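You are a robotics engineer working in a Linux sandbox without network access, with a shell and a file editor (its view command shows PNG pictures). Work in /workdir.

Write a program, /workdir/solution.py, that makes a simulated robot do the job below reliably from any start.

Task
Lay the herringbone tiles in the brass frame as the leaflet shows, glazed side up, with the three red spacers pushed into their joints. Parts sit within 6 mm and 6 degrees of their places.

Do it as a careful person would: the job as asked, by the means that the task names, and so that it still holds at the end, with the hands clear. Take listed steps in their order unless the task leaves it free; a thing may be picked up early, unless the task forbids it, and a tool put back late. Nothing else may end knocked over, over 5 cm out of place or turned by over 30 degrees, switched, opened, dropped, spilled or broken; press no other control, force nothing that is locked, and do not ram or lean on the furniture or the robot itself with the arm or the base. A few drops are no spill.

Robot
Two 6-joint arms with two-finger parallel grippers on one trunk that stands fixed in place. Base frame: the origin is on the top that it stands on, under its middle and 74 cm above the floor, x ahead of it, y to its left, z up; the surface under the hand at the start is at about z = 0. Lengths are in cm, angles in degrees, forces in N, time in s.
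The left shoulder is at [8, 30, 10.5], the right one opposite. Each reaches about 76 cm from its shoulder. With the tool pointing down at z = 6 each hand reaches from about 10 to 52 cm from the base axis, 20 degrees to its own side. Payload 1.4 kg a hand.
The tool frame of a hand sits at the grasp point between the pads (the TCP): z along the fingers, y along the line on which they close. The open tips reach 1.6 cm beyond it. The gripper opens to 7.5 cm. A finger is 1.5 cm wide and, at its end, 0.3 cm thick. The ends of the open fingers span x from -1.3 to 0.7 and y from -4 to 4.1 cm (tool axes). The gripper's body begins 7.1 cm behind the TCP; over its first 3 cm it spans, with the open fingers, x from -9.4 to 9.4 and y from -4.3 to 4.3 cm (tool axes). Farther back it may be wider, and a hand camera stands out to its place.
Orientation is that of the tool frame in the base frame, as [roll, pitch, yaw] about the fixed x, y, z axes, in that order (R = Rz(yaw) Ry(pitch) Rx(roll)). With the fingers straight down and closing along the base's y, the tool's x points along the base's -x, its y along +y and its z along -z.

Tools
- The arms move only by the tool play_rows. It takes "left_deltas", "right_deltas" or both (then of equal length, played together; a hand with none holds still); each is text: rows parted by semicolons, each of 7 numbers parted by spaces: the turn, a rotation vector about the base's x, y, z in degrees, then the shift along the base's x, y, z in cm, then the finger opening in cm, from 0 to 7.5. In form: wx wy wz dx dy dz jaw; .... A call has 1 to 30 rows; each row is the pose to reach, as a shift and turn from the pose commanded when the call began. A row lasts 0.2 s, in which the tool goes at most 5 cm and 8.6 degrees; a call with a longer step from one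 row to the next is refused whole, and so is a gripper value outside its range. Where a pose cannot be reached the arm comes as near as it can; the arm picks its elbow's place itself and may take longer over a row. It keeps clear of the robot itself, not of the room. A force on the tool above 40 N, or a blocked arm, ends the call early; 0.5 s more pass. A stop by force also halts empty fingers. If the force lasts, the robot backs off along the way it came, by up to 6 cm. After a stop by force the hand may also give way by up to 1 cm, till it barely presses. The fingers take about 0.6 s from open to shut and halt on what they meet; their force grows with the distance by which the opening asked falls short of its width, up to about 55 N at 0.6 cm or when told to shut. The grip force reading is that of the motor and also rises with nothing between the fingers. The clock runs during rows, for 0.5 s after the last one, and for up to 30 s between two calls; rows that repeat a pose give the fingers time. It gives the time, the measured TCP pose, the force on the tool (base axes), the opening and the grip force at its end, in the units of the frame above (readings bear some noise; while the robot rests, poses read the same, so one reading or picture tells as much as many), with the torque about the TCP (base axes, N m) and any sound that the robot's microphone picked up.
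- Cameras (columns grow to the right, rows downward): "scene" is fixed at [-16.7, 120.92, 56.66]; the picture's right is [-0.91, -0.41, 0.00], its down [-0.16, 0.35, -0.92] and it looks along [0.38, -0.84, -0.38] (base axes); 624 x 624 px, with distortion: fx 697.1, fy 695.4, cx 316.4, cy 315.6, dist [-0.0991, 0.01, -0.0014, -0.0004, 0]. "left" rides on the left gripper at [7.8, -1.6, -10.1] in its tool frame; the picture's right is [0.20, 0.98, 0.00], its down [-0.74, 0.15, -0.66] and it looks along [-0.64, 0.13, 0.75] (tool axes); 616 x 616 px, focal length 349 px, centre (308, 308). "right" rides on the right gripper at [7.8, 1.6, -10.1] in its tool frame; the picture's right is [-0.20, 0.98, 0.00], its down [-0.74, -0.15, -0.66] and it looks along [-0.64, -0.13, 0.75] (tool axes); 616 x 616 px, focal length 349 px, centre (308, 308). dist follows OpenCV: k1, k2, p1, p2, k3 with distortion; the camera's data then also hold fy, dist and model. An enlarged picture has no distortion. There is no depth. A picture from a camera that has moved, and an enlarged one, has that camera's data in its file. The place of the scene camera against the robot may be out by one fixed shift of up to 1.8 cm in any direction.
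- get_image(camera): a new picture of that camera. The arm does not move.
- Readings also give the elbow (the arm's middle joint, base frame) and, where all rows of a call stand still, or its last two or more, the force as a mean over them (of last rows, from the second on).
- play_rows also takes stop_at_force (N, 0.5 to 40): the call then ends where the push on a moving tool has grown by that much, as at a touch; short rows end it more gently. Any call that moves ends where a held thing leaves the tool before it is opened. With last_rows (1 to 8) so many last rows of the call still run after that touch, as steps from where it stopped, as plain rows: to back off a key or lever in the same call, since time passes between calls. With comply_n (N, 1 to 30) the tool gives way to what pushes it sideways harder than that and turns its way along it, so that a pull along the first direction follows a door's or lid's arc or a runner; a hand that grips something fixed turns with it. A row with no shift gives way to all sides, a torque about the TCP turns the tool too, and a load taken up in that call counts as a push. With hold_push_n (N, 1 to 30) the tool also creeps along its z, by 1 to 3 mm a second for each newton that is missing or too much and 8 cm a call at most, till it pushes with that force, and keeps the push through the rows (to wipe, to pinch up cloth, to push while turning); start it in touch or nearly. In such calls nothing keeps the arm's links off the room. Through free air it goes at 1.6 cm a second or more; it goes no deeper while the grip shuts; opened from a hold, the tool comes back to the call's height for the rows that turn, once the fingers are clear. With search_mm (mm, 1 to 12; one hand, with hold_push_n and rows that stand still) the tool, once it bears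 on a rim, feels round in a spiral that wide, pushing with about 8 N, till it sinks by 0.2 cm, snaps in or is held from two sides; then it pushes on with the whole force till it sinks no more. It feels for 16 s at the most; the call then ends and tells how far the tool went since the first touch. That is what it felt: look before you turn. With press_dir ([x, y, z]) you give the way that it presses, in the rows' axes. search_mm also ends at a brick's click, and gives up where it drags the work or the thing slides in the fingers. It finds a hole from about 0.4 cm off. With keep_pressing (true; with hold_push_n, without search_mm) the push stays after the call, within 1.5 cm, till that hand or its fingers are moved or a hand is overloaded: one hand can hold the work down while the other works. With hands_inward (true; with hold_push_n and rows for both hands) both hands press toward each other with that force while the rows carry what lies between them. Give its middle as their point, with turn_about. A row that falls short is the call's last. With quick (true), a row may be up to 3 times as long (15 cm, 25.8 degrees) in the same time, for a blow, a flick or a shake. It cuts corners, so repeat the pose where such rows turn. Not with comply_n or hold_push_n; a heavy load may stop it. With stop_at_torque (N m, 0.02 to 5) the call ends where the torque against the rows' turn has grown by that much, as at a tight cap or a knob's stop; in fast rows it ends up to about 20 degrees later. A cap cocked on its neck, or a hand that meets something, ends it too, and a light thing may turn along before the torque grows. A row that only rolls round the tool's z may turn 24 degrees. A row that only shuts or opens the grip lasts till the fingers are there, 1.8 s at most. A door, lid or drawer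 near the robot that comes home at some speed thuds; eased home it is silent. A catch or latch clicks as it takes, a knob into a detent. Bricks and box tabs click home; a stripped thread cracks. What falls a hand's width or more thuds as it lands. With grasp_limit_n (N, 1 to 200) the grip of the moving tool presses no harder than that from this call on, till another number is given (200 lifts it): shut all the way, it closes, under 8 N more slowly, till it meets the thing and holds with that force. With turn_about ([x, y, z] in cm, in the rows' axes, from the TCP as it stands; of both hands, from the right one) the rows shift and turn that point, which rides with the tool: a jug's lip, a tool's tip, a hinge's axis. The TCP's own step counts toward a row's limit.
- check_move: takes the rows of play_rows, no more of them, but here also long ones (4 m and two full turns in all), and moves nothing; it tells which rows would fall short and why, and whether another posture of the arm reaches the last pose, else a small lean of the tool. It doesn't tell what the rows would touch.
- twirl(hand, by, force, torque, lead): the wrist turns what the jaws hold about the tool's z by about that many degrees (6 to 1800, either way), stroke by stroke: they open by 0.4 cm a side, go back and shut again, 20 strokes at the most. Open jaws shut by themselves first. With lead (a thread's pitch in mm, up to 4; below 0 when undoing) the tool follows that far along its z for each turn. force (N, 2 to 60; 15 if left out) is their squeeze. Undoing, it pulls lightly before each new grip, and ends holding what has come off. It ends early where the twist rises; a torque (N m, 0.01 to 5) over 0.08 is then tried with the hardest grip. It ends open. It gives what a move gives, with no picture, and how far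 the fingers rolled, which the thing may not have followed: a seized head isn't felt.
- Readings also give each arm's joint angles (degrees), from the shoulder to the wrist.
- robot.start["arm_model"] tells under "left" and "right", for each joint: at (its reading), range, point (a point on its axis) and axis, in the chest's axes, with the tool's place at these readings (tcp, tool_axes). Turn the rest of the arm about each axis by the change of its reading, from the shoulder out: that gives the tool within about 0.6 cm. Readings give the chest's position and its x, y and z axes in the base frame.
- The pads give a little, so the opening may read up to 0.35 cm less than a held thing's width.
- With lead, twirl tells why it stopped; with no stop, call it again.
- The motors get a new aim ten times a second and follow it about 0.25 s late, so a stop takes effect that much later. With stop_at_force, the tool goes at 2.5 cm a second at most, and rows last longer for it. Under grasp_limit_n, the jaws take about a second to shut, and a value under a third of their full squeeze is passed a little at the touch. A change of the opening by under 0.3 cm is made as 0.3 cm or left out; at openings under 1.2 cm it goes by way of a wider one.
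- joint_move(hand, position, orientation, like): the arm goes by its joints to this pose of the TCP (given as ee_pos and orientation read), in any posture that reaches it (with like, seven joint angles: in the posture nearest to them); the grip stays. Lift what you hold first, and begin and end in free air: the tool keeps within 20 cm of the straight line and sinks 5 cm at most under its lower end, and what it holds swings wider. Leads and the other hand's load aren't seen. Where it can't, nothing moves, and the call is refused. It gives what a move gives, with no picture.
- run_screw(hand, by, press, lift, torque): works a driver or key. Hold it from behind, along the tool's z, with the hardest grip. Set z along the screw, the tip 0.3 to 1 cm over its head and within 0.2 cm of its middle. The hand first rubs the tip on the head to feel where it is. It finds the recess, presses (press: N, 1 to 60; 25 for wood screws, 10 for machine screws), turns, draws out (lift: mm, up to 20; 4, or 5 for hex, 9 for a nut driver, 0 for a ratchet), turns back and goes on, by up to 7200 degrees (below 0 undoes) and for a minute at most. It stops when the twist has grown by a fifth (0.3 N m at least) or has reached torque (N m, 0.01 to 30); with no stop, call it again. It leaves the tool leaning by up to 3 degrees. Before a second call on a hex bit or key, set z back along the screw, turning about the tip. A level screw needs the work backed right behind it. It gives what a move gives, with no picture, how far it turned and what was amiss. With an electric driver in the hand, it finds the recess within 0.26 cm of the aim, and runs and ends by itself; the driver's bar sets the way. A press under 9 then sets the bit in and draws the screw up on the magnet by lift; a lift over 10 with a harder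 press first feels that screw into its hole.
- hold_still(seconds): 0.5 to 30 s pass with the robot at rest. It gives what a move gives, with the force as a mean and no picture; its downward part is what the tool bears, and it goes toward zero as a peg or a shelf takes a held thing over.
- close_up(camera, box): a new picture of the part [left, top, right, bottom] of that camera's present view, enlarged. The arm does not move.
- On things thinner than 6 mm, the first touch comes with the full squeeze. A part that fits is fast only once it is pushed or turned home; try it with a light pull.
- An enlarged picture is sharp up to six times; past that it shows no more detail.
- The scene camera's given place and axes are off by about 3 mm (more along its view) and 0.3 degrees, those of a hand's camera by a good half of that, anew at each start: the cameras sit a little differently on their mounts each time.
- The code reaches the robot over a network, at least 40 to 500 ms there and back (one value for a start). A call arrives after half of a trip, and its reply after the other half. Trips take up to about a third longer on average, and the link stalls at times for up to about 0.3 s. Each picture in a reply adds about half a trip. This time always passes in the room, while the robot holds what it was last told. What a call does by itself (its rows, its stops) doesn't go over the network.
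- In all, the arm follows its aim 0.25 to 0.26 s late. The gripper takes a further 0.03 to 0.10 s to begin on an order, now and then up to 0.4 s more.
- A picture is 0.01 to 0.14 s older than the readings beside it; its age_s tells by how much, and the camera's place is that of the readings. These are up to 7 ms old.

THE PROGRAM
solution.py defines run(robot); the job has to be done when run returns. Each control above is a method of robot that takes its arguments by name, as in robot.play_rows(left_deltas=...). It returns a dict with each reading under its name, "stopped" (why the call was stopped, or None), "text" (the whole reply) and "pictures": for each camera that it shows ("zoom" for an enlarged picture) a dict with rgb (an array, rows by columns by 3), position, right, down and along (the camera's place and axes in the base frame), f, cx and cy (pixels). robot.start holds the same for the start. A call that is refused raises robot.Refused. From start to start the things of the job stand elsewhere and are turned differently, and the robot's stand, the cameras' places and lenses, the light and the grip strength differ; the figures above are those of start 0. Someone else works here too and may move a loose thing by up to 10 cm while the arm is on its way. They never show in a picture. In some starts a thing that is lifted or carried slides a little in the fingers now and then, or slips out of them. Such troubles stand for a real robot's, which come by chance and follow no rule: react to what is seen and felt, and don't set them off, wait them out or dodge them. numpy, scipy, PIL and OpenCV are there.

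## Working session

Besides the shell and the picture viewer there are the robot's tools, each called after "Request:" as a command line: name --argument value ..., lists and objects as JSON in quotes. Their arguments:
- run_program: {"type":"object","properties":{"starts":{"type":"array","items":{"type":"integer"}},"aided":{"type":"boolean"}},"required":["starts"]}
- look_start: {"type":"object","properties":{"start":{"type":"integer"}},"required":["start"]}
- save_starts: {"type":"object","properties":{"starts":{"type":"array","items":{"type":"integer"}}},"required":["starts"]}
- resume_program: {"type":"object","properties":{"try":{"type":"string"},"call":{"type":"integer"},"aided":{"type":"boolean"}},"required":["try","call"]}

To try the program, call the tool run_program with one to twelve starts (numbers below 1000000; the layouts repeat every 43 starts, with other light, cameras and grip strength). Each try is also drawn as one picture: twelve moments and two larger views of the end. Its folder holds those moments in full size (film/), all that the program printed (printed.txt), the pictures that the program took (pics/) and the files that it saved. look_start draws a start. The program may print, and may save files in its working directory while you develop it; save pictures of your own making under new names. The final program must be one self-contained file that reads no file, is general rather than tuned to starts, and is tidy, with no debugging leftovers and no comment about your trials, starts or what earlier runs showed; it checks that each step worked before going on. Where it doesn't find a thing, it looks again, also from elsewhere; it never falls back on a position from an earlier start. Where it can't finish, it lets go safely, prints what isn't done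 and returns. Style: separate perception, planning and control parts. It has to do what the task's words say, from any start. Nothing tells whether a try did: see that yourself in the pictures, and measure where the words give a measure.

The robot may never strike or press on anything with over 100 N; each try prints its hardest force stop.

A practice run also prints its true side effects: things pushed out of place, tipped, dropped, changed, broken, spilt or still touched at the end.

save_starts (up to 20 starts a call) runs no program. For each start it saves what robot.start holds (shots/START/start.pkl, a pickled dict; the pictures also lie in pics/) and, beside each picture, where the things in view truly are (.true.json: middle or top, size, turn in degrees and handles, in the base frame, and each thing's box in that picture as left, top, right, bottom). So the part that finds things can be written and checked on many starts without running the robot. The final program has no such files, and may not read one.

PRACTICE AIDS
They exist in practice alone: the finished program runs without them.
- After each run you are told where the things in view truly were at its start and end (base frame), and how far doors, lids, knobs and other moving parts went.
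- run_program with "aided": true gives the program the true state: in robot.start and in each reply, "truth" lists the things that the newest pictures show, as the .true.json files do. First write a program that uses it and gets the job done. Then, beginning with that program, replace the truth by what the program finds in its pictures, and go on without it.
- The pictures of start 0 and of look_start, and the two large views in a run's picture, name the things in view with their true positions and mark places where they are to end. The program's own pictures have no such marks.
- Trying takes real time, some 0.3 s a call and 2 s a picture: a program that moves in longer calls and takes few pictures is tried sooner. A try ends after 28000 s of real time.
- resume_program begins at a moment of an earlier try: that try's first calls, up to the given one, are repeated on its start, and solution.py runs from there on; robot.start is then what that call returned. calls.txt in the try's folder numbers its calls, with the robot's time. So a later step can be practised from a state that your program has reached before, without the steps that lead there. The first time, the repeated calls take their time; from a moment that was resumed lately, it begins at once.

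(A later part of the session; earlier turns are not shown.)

```bash
cd /workdir; cat src/p0_head.py src/p1_geometry.py src/p8_control.py
```

```text
"""Lays the herringbone panel with a two-armed robot.

Parts: geometry and the robot's model, perception, planning, control, and the job itself.
Lengths are in cm and angles in degrees, in the robot's base frame unless stated otherwise.
"""
import itertools
from collections import namedtuple
from functools import cached_property, lru_cache

import cv2
import numpy as np
from scipy.ndimage import map_coordinates
from scipy.optimize import least_squares
from scipy.spatial.transform import Rotation

# ======================================================================================
# The things of the job
# ======================================================================================

TILE_WIDTH, TILE_LENGTH, TILE_THICK, JOINT = 4.8, 9.9, 1.1, 0.3
PITCH = TILE_WIDTH + JOINT
BOARD_HALF, BOARD_TOP = 12.83, 1.3
RIM_INNER, RIM_OUTER, RIM_TOP = 10.35, 10.9, 2.18
LAID_TOP = BOARD_TOP + TILE_THICK
ARROW = np.array([11.6, 0.0, BOARD_TOP])

# The leaflet's pattern in the order of its steps. The frame's x points to the red arrow;
# rows count from the arrow's side and columns from the left, in cells.
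Slot = namedtuple("Slot", "step colour long row column yaw")
SLOTS = [
    Slot(2, "teal", False, 0.5, 0.5, 0), Slot(2, "white", False, 0.5, 2.5, 0),
    Slot(2, "teal", False, 0.5, 3.5, 0), Slot(2, "white", True, 1.0, 1.5, 0),
    Slot(3, "teal", True, 1.5, 3.0, 90), Slot(3, "white", True, 2.0, 0.5, 0),
    Slot(4, "teal", True, 2.5, 2.0, 90), Slot(4, "white", True, 3.0, 3.5, 0),
    Slot(5, "teal", True, 3.5, 1.0, 90), Slot(5, "white", False, 3.5, 2.5, 0),
]
# The joints that take a spacer; yaw is the way in which the stem of its T points.
Junction = namedtuple("Junction", "row column yaw")
JUNCTIONS = [Junction(1, 1, 90), Junction(2, 2, 0), Junction(3, 3, 90)]

# ======================================================================================
# Geometry
# ======================================================================================

UP = np.array([0.0, 0.0, 1.0])
DOWN = np.diag([-1.0, 1.0, -1.0])


def rotation(vector):
    """The rotation matrix of a rotation vector in degrees."""
    return Rotation.from_rotvec(np.radians(vector)).as_matrix()


def rotation_vector(matrix):
    return np.degrees(Rotation.from_matrix(matrix).as_rotvec())


def about_x(angle):
    return rotation(np.multiply.outer(angle, [1.0, 0.0, 0.0]))


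def about_y(angle):
    return rotation(np.multiply.outer(angle, [0.0, 1.0, 0.0]))


def about_z(angle):
    return rotation(np.multiply.outer(angle, UP))


def unit(vector):
    return vector / np.maximum(np.linalg.norm(vector, axis=-1, keepdims=True), 1e-9)


def norm(vector):
    return np.linalg.norm(vector, axis=-1)


def wrap(angle, period=360.0):
    return (angle + period / 2) % period - period / 2


def heading(vector):
    return np.degrees(np.arctan2(vector[..., 1], vector[..., 0]))


def angle_between(a, b):
    return np.degrees(np.arccos(np.clip((unit(a) * unit(b)).sum(-1), -1, 1)))


def grid(*axes):
    """All combinations of the given values, one to a row."""
    return np.stack(np.meshgrid(*axes, indexing="ij"), -1).reshape(-1, len(axes)).astype(float)


class Pose:
    """A rigid placement, or an array of them: position p and rotation R."""

    def __init__(self, p=(0.0, 0.0, 0.0), R=np.eye(3)):
        self.p, self.R = np.array(p, float), np.array(R, float)
        if self.p.shape[:-1] != self.R.shape[:-2]:
            shape = np.broadcast_shapes(self.p.shape[:-1], self.R.shape[:-2])
            self.p = np.broadcast_to(self.p, shape + (3,))
            self.R = np.broadcast_to(self.R, shape + (3, 3))

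    def __matmul__(self, other):
        return Pose(self.p + (self.R @ other.p[..., None])[..., 0], self.R @ other.R)

    def __getitem__(self, index):
        return Pose(self.p[index], self.R[index])

    def __len__(self):
        return len(self.p)

    @staticmethod
    def stack(poses):
        return Pose([pose.p for pose in poses], [pose.R for pose in poses])

    @property
    def inverse(self):
        back = np.swapaxes(self.R, -1, -2)
        return Pose(-(back @ self.p[..., None])[..., 0], back)

    @property
    def yaw(self):
        return heading(self.R[..., :, 0])

    @property
    def tilt(self):
        return np.degrees(np.arccos(np.clip(self.R[..., 2, 2], -1, 1)))

    def apply(self, points):
        """Points of this frame in the outer one; an array of poses gives a set for each."""
        points = np.asarray(points, float)
        if self.p.ndim == 1:
            return points @ self.R.T + self.p
        return points @ np.swapaxes(self.R, -1, -2) + self.p[..., None, :]

    def local(self, points):
        return (np.asarray(points, float) - self.p) @ self.R

    def shifted(self, shift):
        return Pose(self.p + shift, self.R)

    def raised(self, height):
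        return self.shifted(UP * height)

    def nudged(self, step):
        """Shifted by step[:3] and turned about its own origin by step[3:], in the outer axes."""
        return Pose(self.p + step[:3], rotation(step[3:]) @ self.R)

    def step_to(self, other):
        return np.r_[other.p - self.p, rotation_vector(other.R @ self.R.T)]


def flat_pose(x, y, z, yaw):
    return Pose(np.stack(np.broadcast_arrays(x, y, z), -1), about_z(yaw))


def cell_pose(row, column, z, yaw):
    """A place of the pattern, in the frame's axes."""
    return flat_pose((2 - row) * PITCH, (2 - column) * PITCH, z, yaw)


class Box:
    def __init__(self, pose, half):
        self.pose, self.half = pose, np.array(half, float)

    @property
    def corners(self):
        return self.pose.apply(grid([-1, 1], [-1, 1], [-1, 1]) * self.half)

    def distance(self, points):
        """Signed distance of points from the box."""
        over = np.abs(self.pose.local(points)) - self.half
        return norm(np.maximum(over, 0)) + np.minimum(over.max(-1), 0)

    def hides(self, eye, points):
        """Which points lie behind the box as seen from the eye."""
        start = self.pose.local(eye)
        ray = self.pose.local(points) - start
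        ray = np.where(np.abs(ray) < 1e-9, 1e-9, ray)
        a, b = (-self.half - start) / ray, (self.half - start) / ray
        enter, leave = np.minimum(a, b).max(-1), np.maximum(a, b).min(-1)
        return (enter < leave) & (enter < 1) & (leave > 0)


# ======================================================================================
# The robot's model
# ======================================================================================

SIGN = {"left": 1, "right": -1}
JOINT_LOW = np.array([-148.0, -88.0, 24.0, -88.0, 2.0, -118.0])
JOINT_HIGH = np.array([173.0, 118.0, 175.0, 88.0, 178.0, 118.0])
UPPER_ARM, FOREARM, FOREARM_RISE, WRIST_LINK = 26.4, 24.5, 6.0, 7.4
WRIST_TO_TCP = np.array([4.4, 0.0, 16.625])
TIP = 1.6
WIDE_OPEN = 7.5
# Cross-sections of a finger in the tool's axes: z, least x, greatest x, thickness.
FINGER = np.array([(TIP, -0.45, 0.65, 0.25), (0.0, -1.4, 0.7, 0.55), (-2.0, -3.2, 0.75, 1.25),
                   (-4.0, -7.0, 0.85, 2.15), (-6.6, -9.2, 0.9, 2.25)])


def shoulder(side):
    return np.array([6.0, 30.0 * SIGN[side], 10.5])


def arm_frames(side, q):
    """The frames of turret, upper arm, forearm, wrist link, wrist and tool at joint angles q."""
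    s, q = -SIGN[side], np.asarray(q, float)
    turret = Pose(shoulder(side), about_z(s * q[..., 0]))
    upper = turret @ Pose([2.0, 0, 0], about_y(q[..., 1]))
    fore = upper @ Pose([0, 0, UPPER_ARM], about_y(q[..., 2] - 90))
    link = fore @ Pose([FOREARM, 0, FOREARM_RISE], about_y(q[..., 3]))
    wrist = link @ Pose([WRIST_LINK, 0, 0], about_z(s * (90 - q[..., 4])) @ about_x(s * q[..., 5]))
    tool = wrist @ Pose(R=about_y(90.0)) @ Pose(WRIST_TO_TCP)
    return turret, upper, fore, link, wrist, tool


def tool_pose(side, q):
    return arm_frames(side, q)[-1]


def joint_angles(side, pose):
    """The joint angles that give a tool pose; out of reach they lie beyond the joints' ends."""
    s = -SIGN[side]
    wrist = pose.p - pose.R @ WRIST_TO_TCP - shoulder(side)
    azimuth = heading(wrist)
    axes = about_z(-azimuth) @ pose.R
    y, z = axes[..., 1], axes[..., 2]
    pitch = np.arctan2(z[..., 0], z[..., 2]) % (2 * np.pi) - np.pi / 2
    swing = np.arcsin(np.clip(z[..., 1], -1, 1))
    sin, cos = np.sin(pitch), np.cos(pitch)
    roll = np.arctan2(sin * y[..., 0] + cos * y[..., 2],
                      np.cos(swing) * y[..., 1] - np.sin(swing) * (cos * y[..., 0] - sin * y[..., 2]))
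    out = norm(wrist[..., :2]) - 2.0 - WRIST_LINK * cos
    high = wrist[..., 2] + WRIST_LINK * sin
    span, fore = np.hypot(out, high), np.hypot(FOREARM, FOREARM_RISE)
    inner = np.arccos(np.clip((UPPER_ARM ** 2 + fore ** 2 - span ** 2) / (2 * UPPER_ARM * fore), -1, 1))
    lift = np.arccos(np.clip((UPPER_ARM ** 2 + span ** 2 - fore ** 2) / (2 * UPPER_ARM * span), -1, 1))
    q2 = np.degrees(np.arctan2(out, high) - lift)
    q3 = 180 - np.degrees(inner - np.arctan2(FOREARM_RISE, FOREARM))
    return np.stack([s * azimuth, q2, q3, np.degrees(pitch) - q2 - q3 + 90,
                     90 - s * np.degrees(swing), s * np.degrees(roll)], -1)


def joint_margin(q):
    """How far the joints are from their ends; negative where a pose is out of reach."""
    return np.minimum(q - JOINT_LOW, JOINT_HIGH - q).min(-1)


def hand_turn(yaw, lean=0.0):
    """Fingers down, the camera looking towards yaw; a positive lean points the fingers that way."""
    return about_z(yaw) @ about_y(-np.asarray(lean, float)) @ DOWN


def polar_pose(side, azimuth, radius, z, yaw, lean):
    """A tool pose about the arm's own axis; angles count outwards, the yaw from the azimuth."""
    s = SIGN[side]
    return Pose(shoulder(side) * [1, 1, 0] + about_z(s * azimuth) @ [radius, 0, z],
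                hand_turn(s * (azimuth + yaw), lean))


def nominal_mount(side):
    """The hand camera's pose in the tool's axes, as built."""
    s = SIGN[side]
    along, right = unit(np.array([-0.643, 0.133 * s, 0.754])), np.array([0.203 * s, 0.979, 0.0])
    down = unit(np.cross(along, right))
    return Pose([7.8, -1.62 * s, -10.07], np.stack([np.cross(down, along), down, along], 1))


def gripper_hulls(gap):
    """Corner points of convex pieces that make up the gripper, in the tool's axes."""
    hulls = []
    for s in (1, -1):
        rings = [grid([x0, x1], [s * gap / 2, s * (gap / 2 + thick)], [z]) for z, x0, x1, thick in FINGER]
        hulls += [np.vstack(pair) for pair in zip(rings, rings[1:])]
    return hulls + [grid([-9.4, 1.0], [-3.9, 3.9], [-6.5, -8.3]), grid([-8, -1], [-3.2, 3.2], [-8, -14])]


def arm_balls(side, q):
    """Centres and radii of balls that cover an arm from its turret to the gripper's motor."""
    turret, upper, fore, link, wrist, _ = arm_frames(side, q)
    parts = [(turret, [[0, 0, -6], [1, 0, -1]], 5.0),
             (upper, np.linspace([0, 0, 4], [0, 0, UPPER_ARM], 6), 4.2),
             (fore, np.linspace([4, 0, FOREARM_RISE], [FOREARM, 0, FOREARM_RISE], 6), 3.8),
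             (link, [[3.5, 0, 3], [WRIST_LINK, 0, 6]], 4.2),
             (wrist, [[0, 0, 0], [3.5, 0, 0], [7, 0, 0]], 3.5)]
    centres = np.concatenate([frame.apply(points) for frame, points, _ in parts], axis=-2)
    return centres, np.concatenate([np.full(len(points), radius) for _, points, radius in parts])


class Calibration:
    """How an arm's true tool pose follows from the readings of its joints.

    The values are the joints' offsets, the sag of three joints under the hand's weight,
    a misplacement of the hand on the wrist and one of the arm's foot.
    """
    SPREAD = np.r_[1.5, 1.5, 1.5, 3.0, 3.0, 3.5, [1.2] * 3, [0.3] * 3, [0.5] * 3, [0.15] * 3]

    def __init__(self, side, values=None):
        self.side = side
        self.values = np.zeros(len(self.SPREAD)) if values is None else values

    def bend(self, q):
        upper = np.radians(q[..., 1])
        fore = np.radians(q[..., 1] + q[..., 2] - 90 - 14)
        hand = np.radians(q[..., 1] + q[..., 2] + q[..., 3] - 90)
        lever4 = 14 * np.cos(hand)
        lever3 = lever4 + 25 * np.cos(fore)
        levers = np.stack([lever3 + UPPER_ARM * np.sin(upper), lever3, lever4], -1) / 30
        bend = np.broadcast_to(self.values[:6], q.shape).copy()
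        bend[..., 1:4] += self.values[6:9] * levers
        return bend

    def true_pose(self, q):
        pose = tool_pose(self.side, q + self.bend(q)) @ Pose().nudged(self.values[9:15])
        return pose.shifted(self.values[15:])

    def angles_for(self, pose):
        q = joint_angles(self.side, pose.shifted(-self.values[15:]) @ Pose().nudged(self.values[9:15]).inverse)
        return q - self.bend(q - self.bend(q))

    def jacobian(self, q):
        pose = self.true_pose(q)
        return np.stack([pose.step_to(Calibration(self.side, self.values + step).true_pose(q)) / 0.01
                         for step in np.eye(len(self.values)) * 0.01], 1)



# ======================================================================================
# Control
# ======================================================================================

class Setback(Exception):
    """A step that didn't work out; the job looks again and plans anew."""


class Arm:
    """One arm. Poses given to it are true ones; it steers by the difference from its readings.

    The soft joints trail the command. That lag is made up for only as far as friction explains
    it, so that an arm that has met something doesn't wind up against it.
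    """
    ROW_SHIFT, ROW_TURN = 3.6, 7.0
    FRICTION_SHIFT, FRICTION_TURN = 0.6, 1.0

    def __init__(self, robot, side, world):
        self.robot, self.side, self.world = robot, side, world
        self.optics = Optics(side)
        self.jaw, self.held, self.parked = WIDE_OPEN, None, False
        self.residual = np.zeros(6)
        self.read(robot.start)
        self.command = self.reading

    def read(self, reply):
        turn = Rotation.from_euler("xyz", reply[f"{self.side}_orientation"], degrees=True).as_matrix()
        self.reading = Pose(reply[f"{self.side}_ee_pos"], turn)
        self.q = joint_angles(self.side, self.reading)
        self.gap = reply[f"{self.side}_finger_gap"]
        self.force = np.array(reply[f"{self.side}_wrist_force"])

    @property
    def calibration(self):
        return self.world.belief.calibration[self.side]

    @property
    def tool(self):
        """The true pose of the tool, as the readings and the last picture tell it."""
        return self.calibration.true_pose(self.q).nudged(self.residual)

    def seen_at(self, tool):
        self.residual = self.calibration.true_pose(self.q).step_to(tool)

    @property
    def lag(self):
        return self.reading.step_to(self.command)

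    @property
    def friction_lag(self):
        lag = self.lag.reshape(2, 3)
        most = np.array([self.FRICTION_SHIFT, self.FRICTION_TURN])
        return (unit(lag) * np.minimum(norm(lag), most)[:, None]).ravel()

    def play(self, commands, jaw=None, **options):
        """Plays a row for each commanded pose; gives the reason if the robot stopped early."""
        self.jaw, self.parked = self.jaw if jaw is None else jaw, False
        steps = [self.command.step_to(command) for command in commands]
        rows = "; ".join(" ".join(f"{value:.3f}" for value in (*step[3:], *step[:3], self.jaw)) for step in steps)
        try:
            reply = self.robot.play_rows(**{f"{self.side}_deltas": rows}, **options)
        except self.robot.Refused as refusal:
            raise Setback(f"a move of the {self.side} arm was refused ({refusal})") from refusal
        self.read(reply)
        self.command = self.reading if reply["stopped"] else commands[-1]
        return reply["stopped"]

    def follow(self, way, jaw=None, pace=1.0):
        """Goes along joint readings through free air, setting off and arriving gently."""
        way = np.vstack([joint_angles(self.side, self.command), way])
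        poses = tool_pose(self.side, way)
        lengths = [max(norm(step[:3]) / self.ROW_SHIFT, norm(step[3:]) / self.ROW_TURN, 1e-6)
                   for step in (poses[k].step_to(poses[k + 1]) for k in range(len(way) - 1))]
        marks = np.r_[0, np.cumsum(lengths)] / pace
        speeds = np.ones(int(np.ceil(marks[-1] + 1.0)))
        speeds[[0, -1]] = 0.5
        times = np.cumsum(speeds) / speeds.sum() * marks[-1]
        postures = np.stack([np.interp(times, marks, joint) for joint in way.T], 1)
        for part in np.array_split(postures, -(-len(postures) // 30)):
            stopped = self.play(list(tool_pose(self.side, part)), jaw)
            if stopped or norm(self.lag[:3]) > 2.5:
                raise Setback(f"the {self.side} arm stopped on its way ({stopped})")
        self.command = self.reading.nudged(self.friction_lag)

    def reading_for(self, target):
        return tool_pose(self.side, self.calibration.angles_for(target.nudged(-self.residual)))

    def glide(self, target, jaw=None, pace=1.0, **options):
        """Goes straight to a pose; gives the reason if the robot stopped early."""
        step = self.command.step_to(self.reading_for(target).nudged(self.friction_lag))
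        count = min(int(max(norm(step[:3]) / 1.5, norm(step[3:]) / 5) / pace) + 1, 29)
        shares = np.r_[np.linspace(0, 1, count + 1)[1:], 1]
        return self.play([self.command.nudged(share * step) for share in shares], jaw, **options)

    def error(self, target):
        """How far the fingertips are from where a pose has them, and the turn that is missing."""
        step = self.tool.step_to(target)
        return target.apply(UP * TIP) - self.tool.apply(UP * TIP), step[3:]

    def settle(self, target, tolerance=0.05, tries=4):
        """Works against the joints' friction till the tool is at a pose."""
        for _ in range(tries):
            shift, turn = self.error(target)
            if norm(shift) < tolerance and norm(turn) < 8 * tolerance:
                break
            if stopped := self.glide(target):
                raise Setback(f"the {self.side} arm stopped ({stopped})")

    def set_jaw(self, jaw):
        self.play([self.command], jaw)

    def push(self, shift, turn=(0.0, 0.0, 0.0)):
        """Moves the command slowly by a step, whatever the tool does."""
        step = np.r_[shift, turn]
        count = min(int(max(norm(shift) / 0.6, norm(turn) / 3)) + 1, 29)
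        shares = np.r_[np.linspace(0, 1, count + 1)[1:], 1]
        if stopped := self.play([self.command.nudged(share * step) for share in shares]):
            raise Setback(f"the {self.side} arm stopped ({stopped})")

    def ease_off(self):
        """Takes back the part of the command that only presses on something."""
        if norm(self.lag[:3]) > 0.45:
            self.push(*(-self.lag * (1 - 0.2 / norm(self.lag[:3]))).reshape(2, 3))


class Rig:
    """The robot as a whole: moves that keep clear of things, and pictures that go into the map."""
    PARK = (60, 11, 15, 25, 10)

    def __init__(self, robot, world):
        self.robot, self.world = robot, world
        self.arms = {side: Arm(robot, side, world) for side in SIGN}

    @property
    def angles(self):
        return {side: arm.q for side, arm in self.arms.items()}

    def room(self, side, without=()):
        return Room(side, self.world, self.angles, without)

    def rooms(self, without=()):
        return {side: self.room(side, without) for side in SIGN}

    def travel(self, arm, target, jaw=None):
        """Takes an arm to a pose in free air, with the other one out of the way."""
        for other in self.arms.values():
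            if other is not arm:
                self.park(other)
        self.move(arm, target, jaw)

    def move(self, arm, target, jaw=None):
        load = np.vstack([box.corners for box in arm.held.boxes()]) if arm.held else None
        way = self.room(arm.side).route(arm.q, target, round(arm.gap, 1) if arm.held else WIDE_OPEN, load)
        if way is None:
            raise Setback(f"no clear way for the {arm.side} arm")
        if np.abs(way[-1] - arm.q).max() > 12:
            arm.residual = np.zeros(6)
        arm.follow(way, jaw, 0.75 if arm.held else 1.0)

    def park(self, arm):
        if not arm.parked:
            self.move(arm, arm.calibration.true_pose(joint_angles(arm.side, polar_pose(arm.side, *self.PARK))))
            arm.parked = True

    def picture(self, arm):
        data = self.robot.get_image(camera=arm.side)["pictures"][arm.side]
        return Picture(data, arm.optics, self.angles, arm.gap)

    def enlarged(self, arm, camera, point, half):
        """An enlarged picture of the surroundings, half cm each way, of a point."""
        centre, depth = camera.project(point)
        size = 2 * camera.centre.mean()
        reach = np.clip(half * camera.f / depth, size / 12, size / 3)
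        centre = np.clip(centre, reach, size - reach)
        box = [int(value) for value in (*(centre - reach), *(centre + reach))]
        data = self.robot.close_up(camera=arm.side, box=box)["pictures"]["zoom"]
        return Picture(data, arm.optics, self.angles, arm.gap)

    def look(self, arm, picture=None):
        """Takes a picture into the map; gives its view and the things seen in it."""
        view, seen = self.world.digest(picture or self.picture(arm), arm.held)
        arm.seen_at(view.tool)
        return view, seen
```

```bash
cd /workdir; cat src/p9_hands.py src/pa_job.py
```

```text
# ======================================================================================
# Control: taking, setting down and pushing things
# ======================================================================================

class Hands:
    """The handling steps; each checks its outcome and raises a Setback if it has failed."""
    SLIDE_PRESS = 0.8

    def __init__(self, rig):
        self.rig, self.world = rig, rig.world

    def inspect(self, arm, thing):
        """Measures a resting thing from where the arm is; tells whether it showed well enough."""
        view, seen = self.rig.look(arm)
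        if isinstance(thing, Tile) or thing not in seen:
            return thing in seen
        enlarged = self.rig.enlarged(arm, view.camera, thing.middle, 2.9)
        return self.world.measure_spacer(thing, view_of(enlarged, view.tool))

    def withdraw(self, arm, height=HOVER):
        """Goes straight up, or as far as the joints allow."""
        room = self.rig.room(arm.side)
        for rise in (height, height * 0.7, height * 0.4):
            if room.margin(arm.tool.raised(rise)) > 1:
                break
        arm.glide(arm.tool.raised(rise))

    def pick(self, arm, thing, hold):
        """Takes a thing from the hover above it."""
        tile = isinstance(thing, Tile)
        arm.glide((thing.pose @ hold.grasp).raised(1.4 if tile else 2.0), hold.opening)
        if hold.opening < (TILE_OPENINGS if tile else SPACER_OPENINGS)[0] and tile:
            self.rig.look(arm)
        grasp = thing.pose @ hold.grasp
        arm.settle(grasp.raised(1.3 if tile else 1.9), 0.1, tries=2)
        stopped = arm.glide(grasp, pace=0.5)
        note("pick: down", arm.error(grasp), arm.force, stopped)  #DEV
        if stopped or norm(arm.error(grasp)[0]) > 0.42:
            thing.failed_grasps.append(grasp)
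            self.world.disturb(thing)
            raise Setback(f"the fingers met something on their way down to the {thing}")
        arm.settle(grasp, 0.07, tries=2)
        arm.set_jaw(0.0)
        note("pick: shut", arm.error(grasp), arm.gap)  #DEV
        if not self.fits(arm, thing):
            arm.set_jaw(hold.opening)
            thing.failed_grasps.append(grasp)
            self.world.disturb(thing)
            raise Setback(f"the fingers didn't close on the {thing}")
        self.world.take_off(thing)
        thing.pose = arm.tool.inverse @ thing.pose
        arm.held = thing
        arm.glide(arm.tool.raised(0.8), pace=0.4)
        self.check_grip(arm)
        self.withdraw(arm, HOVER - 0.8)
        self.check_grip(arm)

    @staticmethod
    def fits(arm, thing):
        width = TILE_WIDTH if isinstance(thing, Tile) else 2 * Spacer.KNOB
        return width - 0.42 < arm.gap < width + 0.15

    def check_grip(self, arm):
        if not self.fits(arm, arm.held):
            raise Setback(f"the {arm.held} has slipped in the fingers")

    def look_holding(self, arm):
        """Measures the held thing and the surroundings from where the arm is."""
        self.check_grip(arm)
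        picture, thing = self.rig.picture(arm), arm.held
        if isinstance(thing, Tile):
            measured = measure_held_tile(picture, thing)
        else:
            measured = measure_held_spacer(self.rig.enlarged(arm, picture.camera(Pose()), thing.middle, 2.6), thing)
        seen = self.rig.look(arm, picture)[1]
        note("held", measured, thing.pose.p, rotation_vector(thing.pose.R @ DOWN), "residual", arm.residual, len(seen))  #DEV
        return measured, seen

    def let_go(self, arm, opening):
        arm.ease_off()
        thing, pose = arm.held, arm.tool @ arm.held.pose
        arm.set_jaw(opening)
        arm.held, thing.pose = None, pose
        self.world.put_on(thing)
        arm.glide(arm.tool.raised(1.0), pace=0.5)
        self.withdraw(arm, HOVER - 1.0)

    def abandon(self, arm):
        """Opens the fingers after the held thing has got away from them."""
        self.world.lose(arm.held, arm.tool.p)
        arm.held = None
        arm.set_jaw(TILE_RELEASE)

    def carry(self, arm, target):
        self.rig.travel(arm, (target @ arm.held.pose.inverse).raised(HOVER))
        self.check_grip(arm)

    def set_aside(self, arm, target):
        """Sets the held thing down on the table."""
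        thing, tile = arm.held, isinstance(arm.held, Tile)
        self.carry(arm, target)
        self.look_holding(arm)
        room = self.rig.room(arm.side)
        if not tile:
            target = set_down(thing, target.p * [1, 1, 0], arm.tool.R @ thing.pose.R)
        tool = target @ thing.pose.inverse
        if footprint_room(room, thing, target) < 0.6 or room.margin(tool) < 1 or room.clearance(
                Pose.stack([tool]), TILE_RELEASE if tile else SPACER_RELEASE)[0] < -0.25:
            raise Setback(f"there is no room for the {thing} at the chosen place")
        arm.glide(tool.raised(0.8))
        arm.glide(tool, pace=0.4)
        self.check_grip(arm)
        self.let_go(arm, TILE_OPENINGS[1] if tile else SPACER_OPENINGS[0])

    def slide(self, arm, tile, touch, goal):
        """Slides a tile under the fingertips, from the hover above it; goal gives its aim."""
        arm.glide((tile.pose @ touch).raised(0.9), SLIDE_OPENING)
        if tile not in self.rig.look(arm)[1]:
            raise Setback(f"the {tile} doesn't show under the fingers")
        arm.settle((tile.pose @ touch).raised(0.5), 0.15, tries=2)
        arm.glide(tile.pose @ touch, pace=0.5)
        arm.push(-UP * self.SLIDE_PRESS)
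        note("slide: down", arm.error(tile.pose @ touch), arm.lag[:3], arm.force)  #DEV
        for _ in range(5):
            step = tile.aligned(goal()).step_to(goal()) * [1, 1, 0, 0, 0, 1]
            note("slide", step, arm.lag[:3], arm.force, tile.pose.p)  #DEV
            if (norm(step[:2]) < 0.09 and abs(step[5]) < 1) or norm(arm.lag[:2]) > 1.8:
                break
            grip = arm.tool.inverse @ tile.pose
            move = arm.tool.step_to(tile.pose.nudged(step) @ grip.inverse)
            arm.push(move[:3], move[3:])
            tile.pose = tile.pose.nudged(tile.pose.step_to(arm.tool @ grip) * [1, 1, 0, 0, 0, 1])
            self.world.disturb(tile)
            if tile not in self.rig.look(arm)[1]:
                break
        arm.ease_off()
        self.withdraw(arm)
        self.world.disturb(tile)

    def lay(self, arm, target, goal):
        """Lowers the held tile into its place; goal gives that place as the map has it."""
        tile = arm.held
        self.carry(arm, target)

        def aim():
            """The tool's pose for letting go, and the height of the tile's face at that."""
            measured, seen = self.look_holding(arm)
            if not measured:
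                raise Setback(f"the {tile} doesn't show between the fingers")
            room = self.rig.room(arm.side)
            release = release_pose(room, tile, tile.pose.inverse, goal())
            if release is None or room.margin(release @ tile.pose.inverse) < 1:
                raise Setback(f"the {tile} can't be laid as it is held")
            return release @ tile.pose.inverse, release.p[2]

        def align(level, tolerance):
            """Brings the tile over its place at a level; tells whether it got down that far."""
            for _ in range(4):
                tool, release = aim()
                pose = tool.raised(max(level - release, 0))
                shift, turn = arm.error(pose)
                note("lay: align", round(level, 2), shift, turn, arm.lag[:3])  #DEV
                if shift[2] < -0.35 and arm.lag[2] < -0.55:
                    return False
                if norm(shift[:2]) < tolerance and abs(turn[2]) < 8 * tolerance and abs(shift[2]) < 0.15:
                    break
                arm.settle(pose, tolerance / 2, tries=3)
            return True

        over, inside = LAID_TOP + TILE_THICK + 0.35, LAID_TOP + 0.25
        for _ in range(2):
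            tool, release = aim()
            arm.glide(tool.raised(over - release))
            align(over, 0.09)
            arm.glide(arm.tool.raised(max(inside, release) - (arm.tool @ tile.pose).p[2]), pace=0.3)
            if align(inside, 0.08):
                break
            self.withdraw(arm, 2.5)
        else:
            raise Setback(f"the {tile} doesn't go down into its place")
        if release < inside:
            arm.glide(arm.tool.raised(release - inside), pace=0.3)
        self.let_go(arm, TILE_RELEASE)

    def insert(self, arm, target, goal):
        """Pushes the held spacer's blades into their joint."""
        spacer = arm.held
        self.carry(arm, target)

        def aim():
            if not (self.look_holding(arm)[0] and spacer.turn_known):
                raise Setback("the spacer doesn't show between the fingers")
            tool = goal() @ spacer.pose.inverse
            room = self.rig.room(arm.side)
            if room.margin(tool) < 1 or room.clearance(Pose.stack([tool]), SPACER_RELEASE)[0] < -0.2:
                raise Setback("the spacer can't be put in as it is held")
            return tool

        tool, above = aim(), Spacer.BLADE + 0.25
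        arm.glide(tool.raised(above + 0.8))
        arm.glide(tool.raised(above), pace=0.5)
        for _ in range(4):
            tool = aim()
            shift, turn = arm.error(tool.raised(above))
            note("insert: above", shift, turn)  #DEV
            arm.settle(tool.raised(above), 0.04)
            if norm(shift[:2]) < 0.1 and norm(turn) < 1.5:
                break
        for height in (0.65, 0.3, 0.0, -0.3):
            stopped = arm.glide(tool.raised(height), pace=0.3)
            note("insert: down", height, arm.error(tool), arm.force, arm.lag[:3], stopped)  #DEV
        for k in range(8):  #DEV
            stopped = arm.play([arm.command.raised(-0.25), arm.command.raised(-0.5)])  #DEV
            note("insert: press", arm.error(tool), arm.force, arm.lag[:3], stopped)  #DEV
            if arm.force[2] > 18: break  #DEV
        self.look_holding(arm)  #DEV
        self.let_go(arm, SPACER_RELEASE)

# ======================================================================================
# The job
# ======================================================================================

# Azimuth, radius, height, yaw, lean and finger opening of the survey's viewpoints.
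SURVEY = [(0, 29, 16, 0, 0, WIDE_OPEN), (-20, 24, 22, -30, 20, 0.3), (-40, 24, 22, -30, 20, 0.3),
          (-80, 14, 19, 30, 20, 0.3), (-100, 10, 16, -30, 20, 0.3), (-30, 12, 13, 0, 0, 0.3),
          (0, 14, 19, 30, 20, WIDE_OPEN), (20, 24, 22, 0, 20, WIDE_OPEN), (40, 18, 22, 0, 20, WIDE_OPEN),
          (*Rig.PARK, 0.3)]


class Scout:
    """Looking: the first survey, a closer look at a thing, and the search for missing ones."""

    def __init__(self, rig, hands):
        self.rig, self.hands, self.world = rig, hands, rig.world

    def survey(self):
        """Maps the table from a round of viewpoints; tells whether the frame was found."""
        def visit(arm, stop):
            arm.follow(sweep(arm.side, arm.q, joint_angles(arm.side, polar_pose(arm.side, *stop[:5]))), stop[5])

        for stop in (SURVEY[0], SURVEY[-1]):
            visit(self.rig.arms["right"], stop)
        pictures = []
        for arm in self.rig.arms.values():
            for stop in SURVEY:
                visit(arm, stop)
                pictures.append(self.rig.picture(arm))
            arm.optics.calibrate(pictures[-len(SURVEY):])
            arm.parked = True
        return self.world.survey(pictures)

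    def go_to_view(self, points, eyes):
        """Takes an arm to where it sees some points, away from the camera places in eyes."""
        favourite = next((side for side, arm in self.rig.arms.items() if not arm.parked), None)
        for side, pose in itertools.islice(viewpoints(self.rig.rooms(), points, eyes, favourite), 4):
            arm = self.rig.arms[side]
            if self.rig.room(side).route(arm.q, pose, WIDE_OPEN) is not None:
                eyes.append((pose @ arm.optics.mount).p)
                self.rig.travel(arm, pose, WIDE_OPEN)
                return arm
        return None

    def look_at(self, thing):
        """Measures a thing from up to a few viewpoints; it leaves the map if that fails."""
        eyes = []
        while len(eyes) < 3 and thing in self.world.things:
            points = (thing.pose.apply(thing.face(0)) if isinstance(thing, Tile)
                      else thing.middle + grid(*[[-1.3, 1.3]] * 3))
            arm = self.go_to_view(points, eyes)
            if arm is None:
                break
            if self.hands.inspect(arm, thing):
                return
        if thing in self.world.things:
            self.world.lose(thing, thing.middle)
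            self.world.decoys += [thing.middle] * isinstance(thing, Spacer)
        raise Setback(f"the {thing} doesn't show where it was")

    def search(self):
        """Looks at one more part of the table; tells whether there was one left."""
        world = self.world
        for box in world.fixtures + ROBOT_BOXES:
            world.unseen &= box.distance(TABLE_CELLS) > 1.5
        cells = TABLE_CELLS[world.unseen]
        if not len(cells):
            return False
        around = norm(cells[:, None] - cells) < 7
        start = world.frame.pose.p if world.lost_at is None else world.lost_at
        chosen = around[np.argmin(norm(cells - start) - 0.7 * around.sum(1))]
        world.unseen[np.flatnonzero(world.unseen)[chosen]] = False
        if arm := self.go_to_view(cells[chosen], []):
            self.rig.look(arm)
        note("search", cells[chosen].mean(0), arm and arm.side, world.unseen.sum())  #DEV
        return True


class Job:
    """Decides from the map what is to be done next, till the panel is complete."""
    MOST_STEPS, MOST_SETBACKS = 220, 45

    def __init__(self, robot):
        self.world = World()
        self.rig = Rig(robot, self.world)
        self.hands = Hands(self.rig)
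        self.scout = Scout(self.rig, self.hands)
        self.panel = Panel(self.world)
        self.searches = 0

    def run(self):
        if not self.scout.survey():
            print("Not done: the brass frame wasn't found.")
            return
        done, setbacks = False, 0
        for _ in range(self.MOST_STEPS):
            try:
                done = self.step()
            except Setback as setback:
                note("SETBACK", setback)  #DEV
                setbacks += 1
                self.recover()
            if done or setbacks > self.MOST_SETBACKS:
                break
        for arm in self.rig.arms.values():
            self.rig.park(arm)

    def step(self):
        """Does the next thing that the panel needs; tells whether nothing is left to do."""
        panel = self.panel
        panel.take_stock()
        slots, junctions = panel.empty(SLOTS), panel.empty(JUNCTIONS)
        if holding := [arm for arm in self.rig.arms.values() if arm.held]:
            self.put_away(holding[0])
        elif panel.missing() and self.scout.search():
            pass
        elif crooked := [tile for tile in self.world.tiles if tile.nudges < 3 and self.place_to_nudge(tile)]:
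            self.nudge(crooked[0])
        elif slots:
            self.fill(slots[0])
        elif junctions:
            self.fill(junctions[0])
        else:
            return True
        return False

    def recover(self):
        """Gets the hands off the table after a setback, and notes what has left their grip."""
        for arm in self.rig.arms.values():
            try:
                if arm.held:
                    arm.set_jaw(0.0)
                if arm.held and not self.hands.fits(arm, arm.held):
                    self.hands.abandon(arm)
                if arm.tool.p[2] < 7:
                    arm.ease_off()
                    self.hands.withdraw(arm)
            except Setback:
                continue

    def place_to_nudge(self, tile):
        """The place in which a tile lies crooked, or which it has just missed."""
        if tile.slot:
            return tile.slot if self.panel.crooked(tile) else None
        return next((slot for slot in self.panel.empty(SLOTS)[:1] if self.panel.near(tile, slot, 2.0, 15)), None)

    def nudge(self, tile):
        slot = self.place_to_nudge(tile)
        tile.nudges += 1
        goal = min(self.panel.goals(slot), key=lambda goal: norm(tile.pose.step_to(goal)[3:]))
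        target = tile.pose.nudged(tile.pose.step_to(goal) * [1, 1, 0, 0, 0, 1])
        slide = plan_slide(self.rig.rooms([tile]), tile, [target], [0.0])
        note("nudge", tile, self.panel.offset(tile, slot), slide and slide.cost)  #DEV
        if slide is None:
            raise Setback(f"the {tile} can't be reached to set it straight")
        self.slide(tile, slide, lambda: self.panel.goal(slot))

    def slide(self, tile, slide, goal):
        arm = self.rig.arms[slide.side]
        self.rig.travel(arm, (tile.pose @ slide.touch).raised(HOVER), WIDE_OPEN)
        before = tile.pose
        if not self.hands.inspect(arm, tile):
            self.scout.look_at(tile)
        elif norm(tile.pose.p - before.p) < 1.0:
            self.hands.slide(arm, tile, slide.touch, goal)
            self.check(arm, tile)

    def check(self, arm, thing):
        """Measures a thing that has just been let go."""
        if not self.hands.inspect(arm, thing):
            self.scout.look_at(thing)

    def loose(self):
        return [thing for thing in self.world.things if not (thing.slot if isinstance(thing, Tile) else thing.junction)]

    def place_for(self, thing):
        """The first empty place that a thing would suit."""
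        places = [slot for slot in SLOTS if thing.like(slot)] if isinstance(thing, Tile) else JUNCTIONS
        return (self.panel.empty(places) or places)[0]

    def fill(self, place):
        """Makes one move towards filling a place, clearing the frame of stray things first."""
        suited = [thing for thing in self.loose() if self.place_for(thing) == place]
        strays = [thing for thing in self.loose() if self.panel.over_frame(thing)]
        if strays:
            stray = max(strays, key=lambda thing: thing.middle[2])
            self.advance(stray, stray in suited and len(strays) == 1)
        elif suited:
            self.advance(min(suited, key=self.effort), True)
        elif self.searches < 2:
            self.searches += 1
            self.world.unseen[:], self.world.decoys = True, []
        else:
            raise Setback(f"not found: {', '.join(self.panel.missing())}")

    def effort(self, thing):
        if isinstance(thing, Spacer):
            return 3 * len(thing.failed_grasps) + norm(thing.middle - self.world.frame.pose.p) / 10 + 9 / thing.sightings
        plan = self.plan(thing, True)
        return (plan.cost if plan else 40) + 10 * len(self.resting_on(thing)) + 6 / thing.sightings

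    def resting_on(self, thing):
        """The loose things that lie on a tile or lean on it."""
        if isinstance(thing, Spacer):
            return []
        box = thing.boxes()[0]
        return [other for other in self.loose() if other is not thing
                and box.distance(other.pose.apply(other.hull)).min() < (0.15 if isinstance(other, Tile) or other.measured else 0.6)
                and (isinstance(other, Spacer) or other.pose.p[2] > thing.pose.p[2] + 0.25)]

    def plan(self, thing, final):
        rooms = self.rig.rooms([thing])
        holds = find_holds(rooms, thing, thing.pose, self.rig.angles)
        return plan_transfer(self.world, rooms, thing, holds, self.panel.goals(self.place_for(thing)), final)

    def advance(self, thing, final, helped=()):
        """Makes one move of a thing, or of another one that hinders it."""
        if isinstance(thing, Spacer) and not thing.measured:
            self.scout.look_at(thing)
        elif burdens := [other for other in self.resting_on(thing) if other not in helped]:
            self.advance(burdens[0], False, (*helped, thing))
        elif plan := self.plan(thing, final):
            self.transfer(thing, plan, final)
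        elif isinstance(thing, Tile) and (slide := plan_fetch(self.rig.rooms([thing]), thing)):
            note("fetch", thing, thing.pose.p, slide.target.p, slide.cost)  #DEV
            self.slide(thing, slide, lambda: slide.target)
        else:
            others = [other for other in self.loose() if other is not thing and other not in helped
                      and norm(other.middle - thing.middle) < 14]
            if not others:
                thing.failed_grasps.append(thing.pose)
                raise Setback(f"no way to take the {thing}")
            self.advance(min(others, key=lambda other: norm(other.middle - thing.middle)), False, (*helped, thing))

    def transfer(self, thing, plan, final):
        """Takes a thing up, after a last look from above it, and carries out the plan for it."""
        for _ in range(4):
            arm = self.rig.arms[plan.hold.side]
            self.rig.travel(arm, (thing.pose @ plan.hold.grasp).raised(HOVER), WIDE_OPEN)
            if not self.hands.inspect(arm, thing):
                self.scout.look_at(thing)
            if self.resting_on(thing) or not (plan := self.plan(thing, final)):
                return
            note("plan", thing, thing.pose.p, round(thing.pose.tilt), plan.hold.side, plan.hold[2:], plan.final, plan.target.p, round(plan.cost, 1))  #DEV
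            shift, turn = arm.error((thing.pose @ plan.hold.grasp).raised(HOVER))
            if plan.hold.side == arm.side and norm(shift) < 2.5 and norm(turn) < 16:
                break
        else:
            thing.failed_grasps.append(thing.pose @ plan.hold.grasp)
            raise Setback(f"the {thing} couldn't be approached")
        place = self.place_for(thing)
        self.hands.pick(arm, thing, plan.hold)
        if plan.final:
            fit = self.hands.lay if isinstance(thing, Tile) else self.hands.insert
            fit(arm, plan.target, lambda: min(self.panel.goals(place), key=lambda goal: norm(goal.step_to(plan.target)[3:])))
        else:
            self.hands.set_aside(arm, plan.target)
        self.check(arm, thing)
        note("PLACED" if plan.final else "staged", thing, self.panel.offset(thing, place) if plan.final else (thing.pose.p, thing.pose.tilt))  #DEV

    def put_away(self, arm):
        """Sets down a thing that is still in the hand after a setback."""
        thing = arm.held
        self.hands.look_holding(arm)
        plan = staged_transfer(self.world, self.rig.rooms(), thing, [present_hold(arm.side, thing)],
                               self.panel.goals(self.place_for(thing)))
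        if plan is None:
            raise Setback(f"there is no place for the {thing}")
        self.hands.set_aside(arm, plan.target)
        self.check(arm, thing)


def run(robot):
    Job(robot).run()
```

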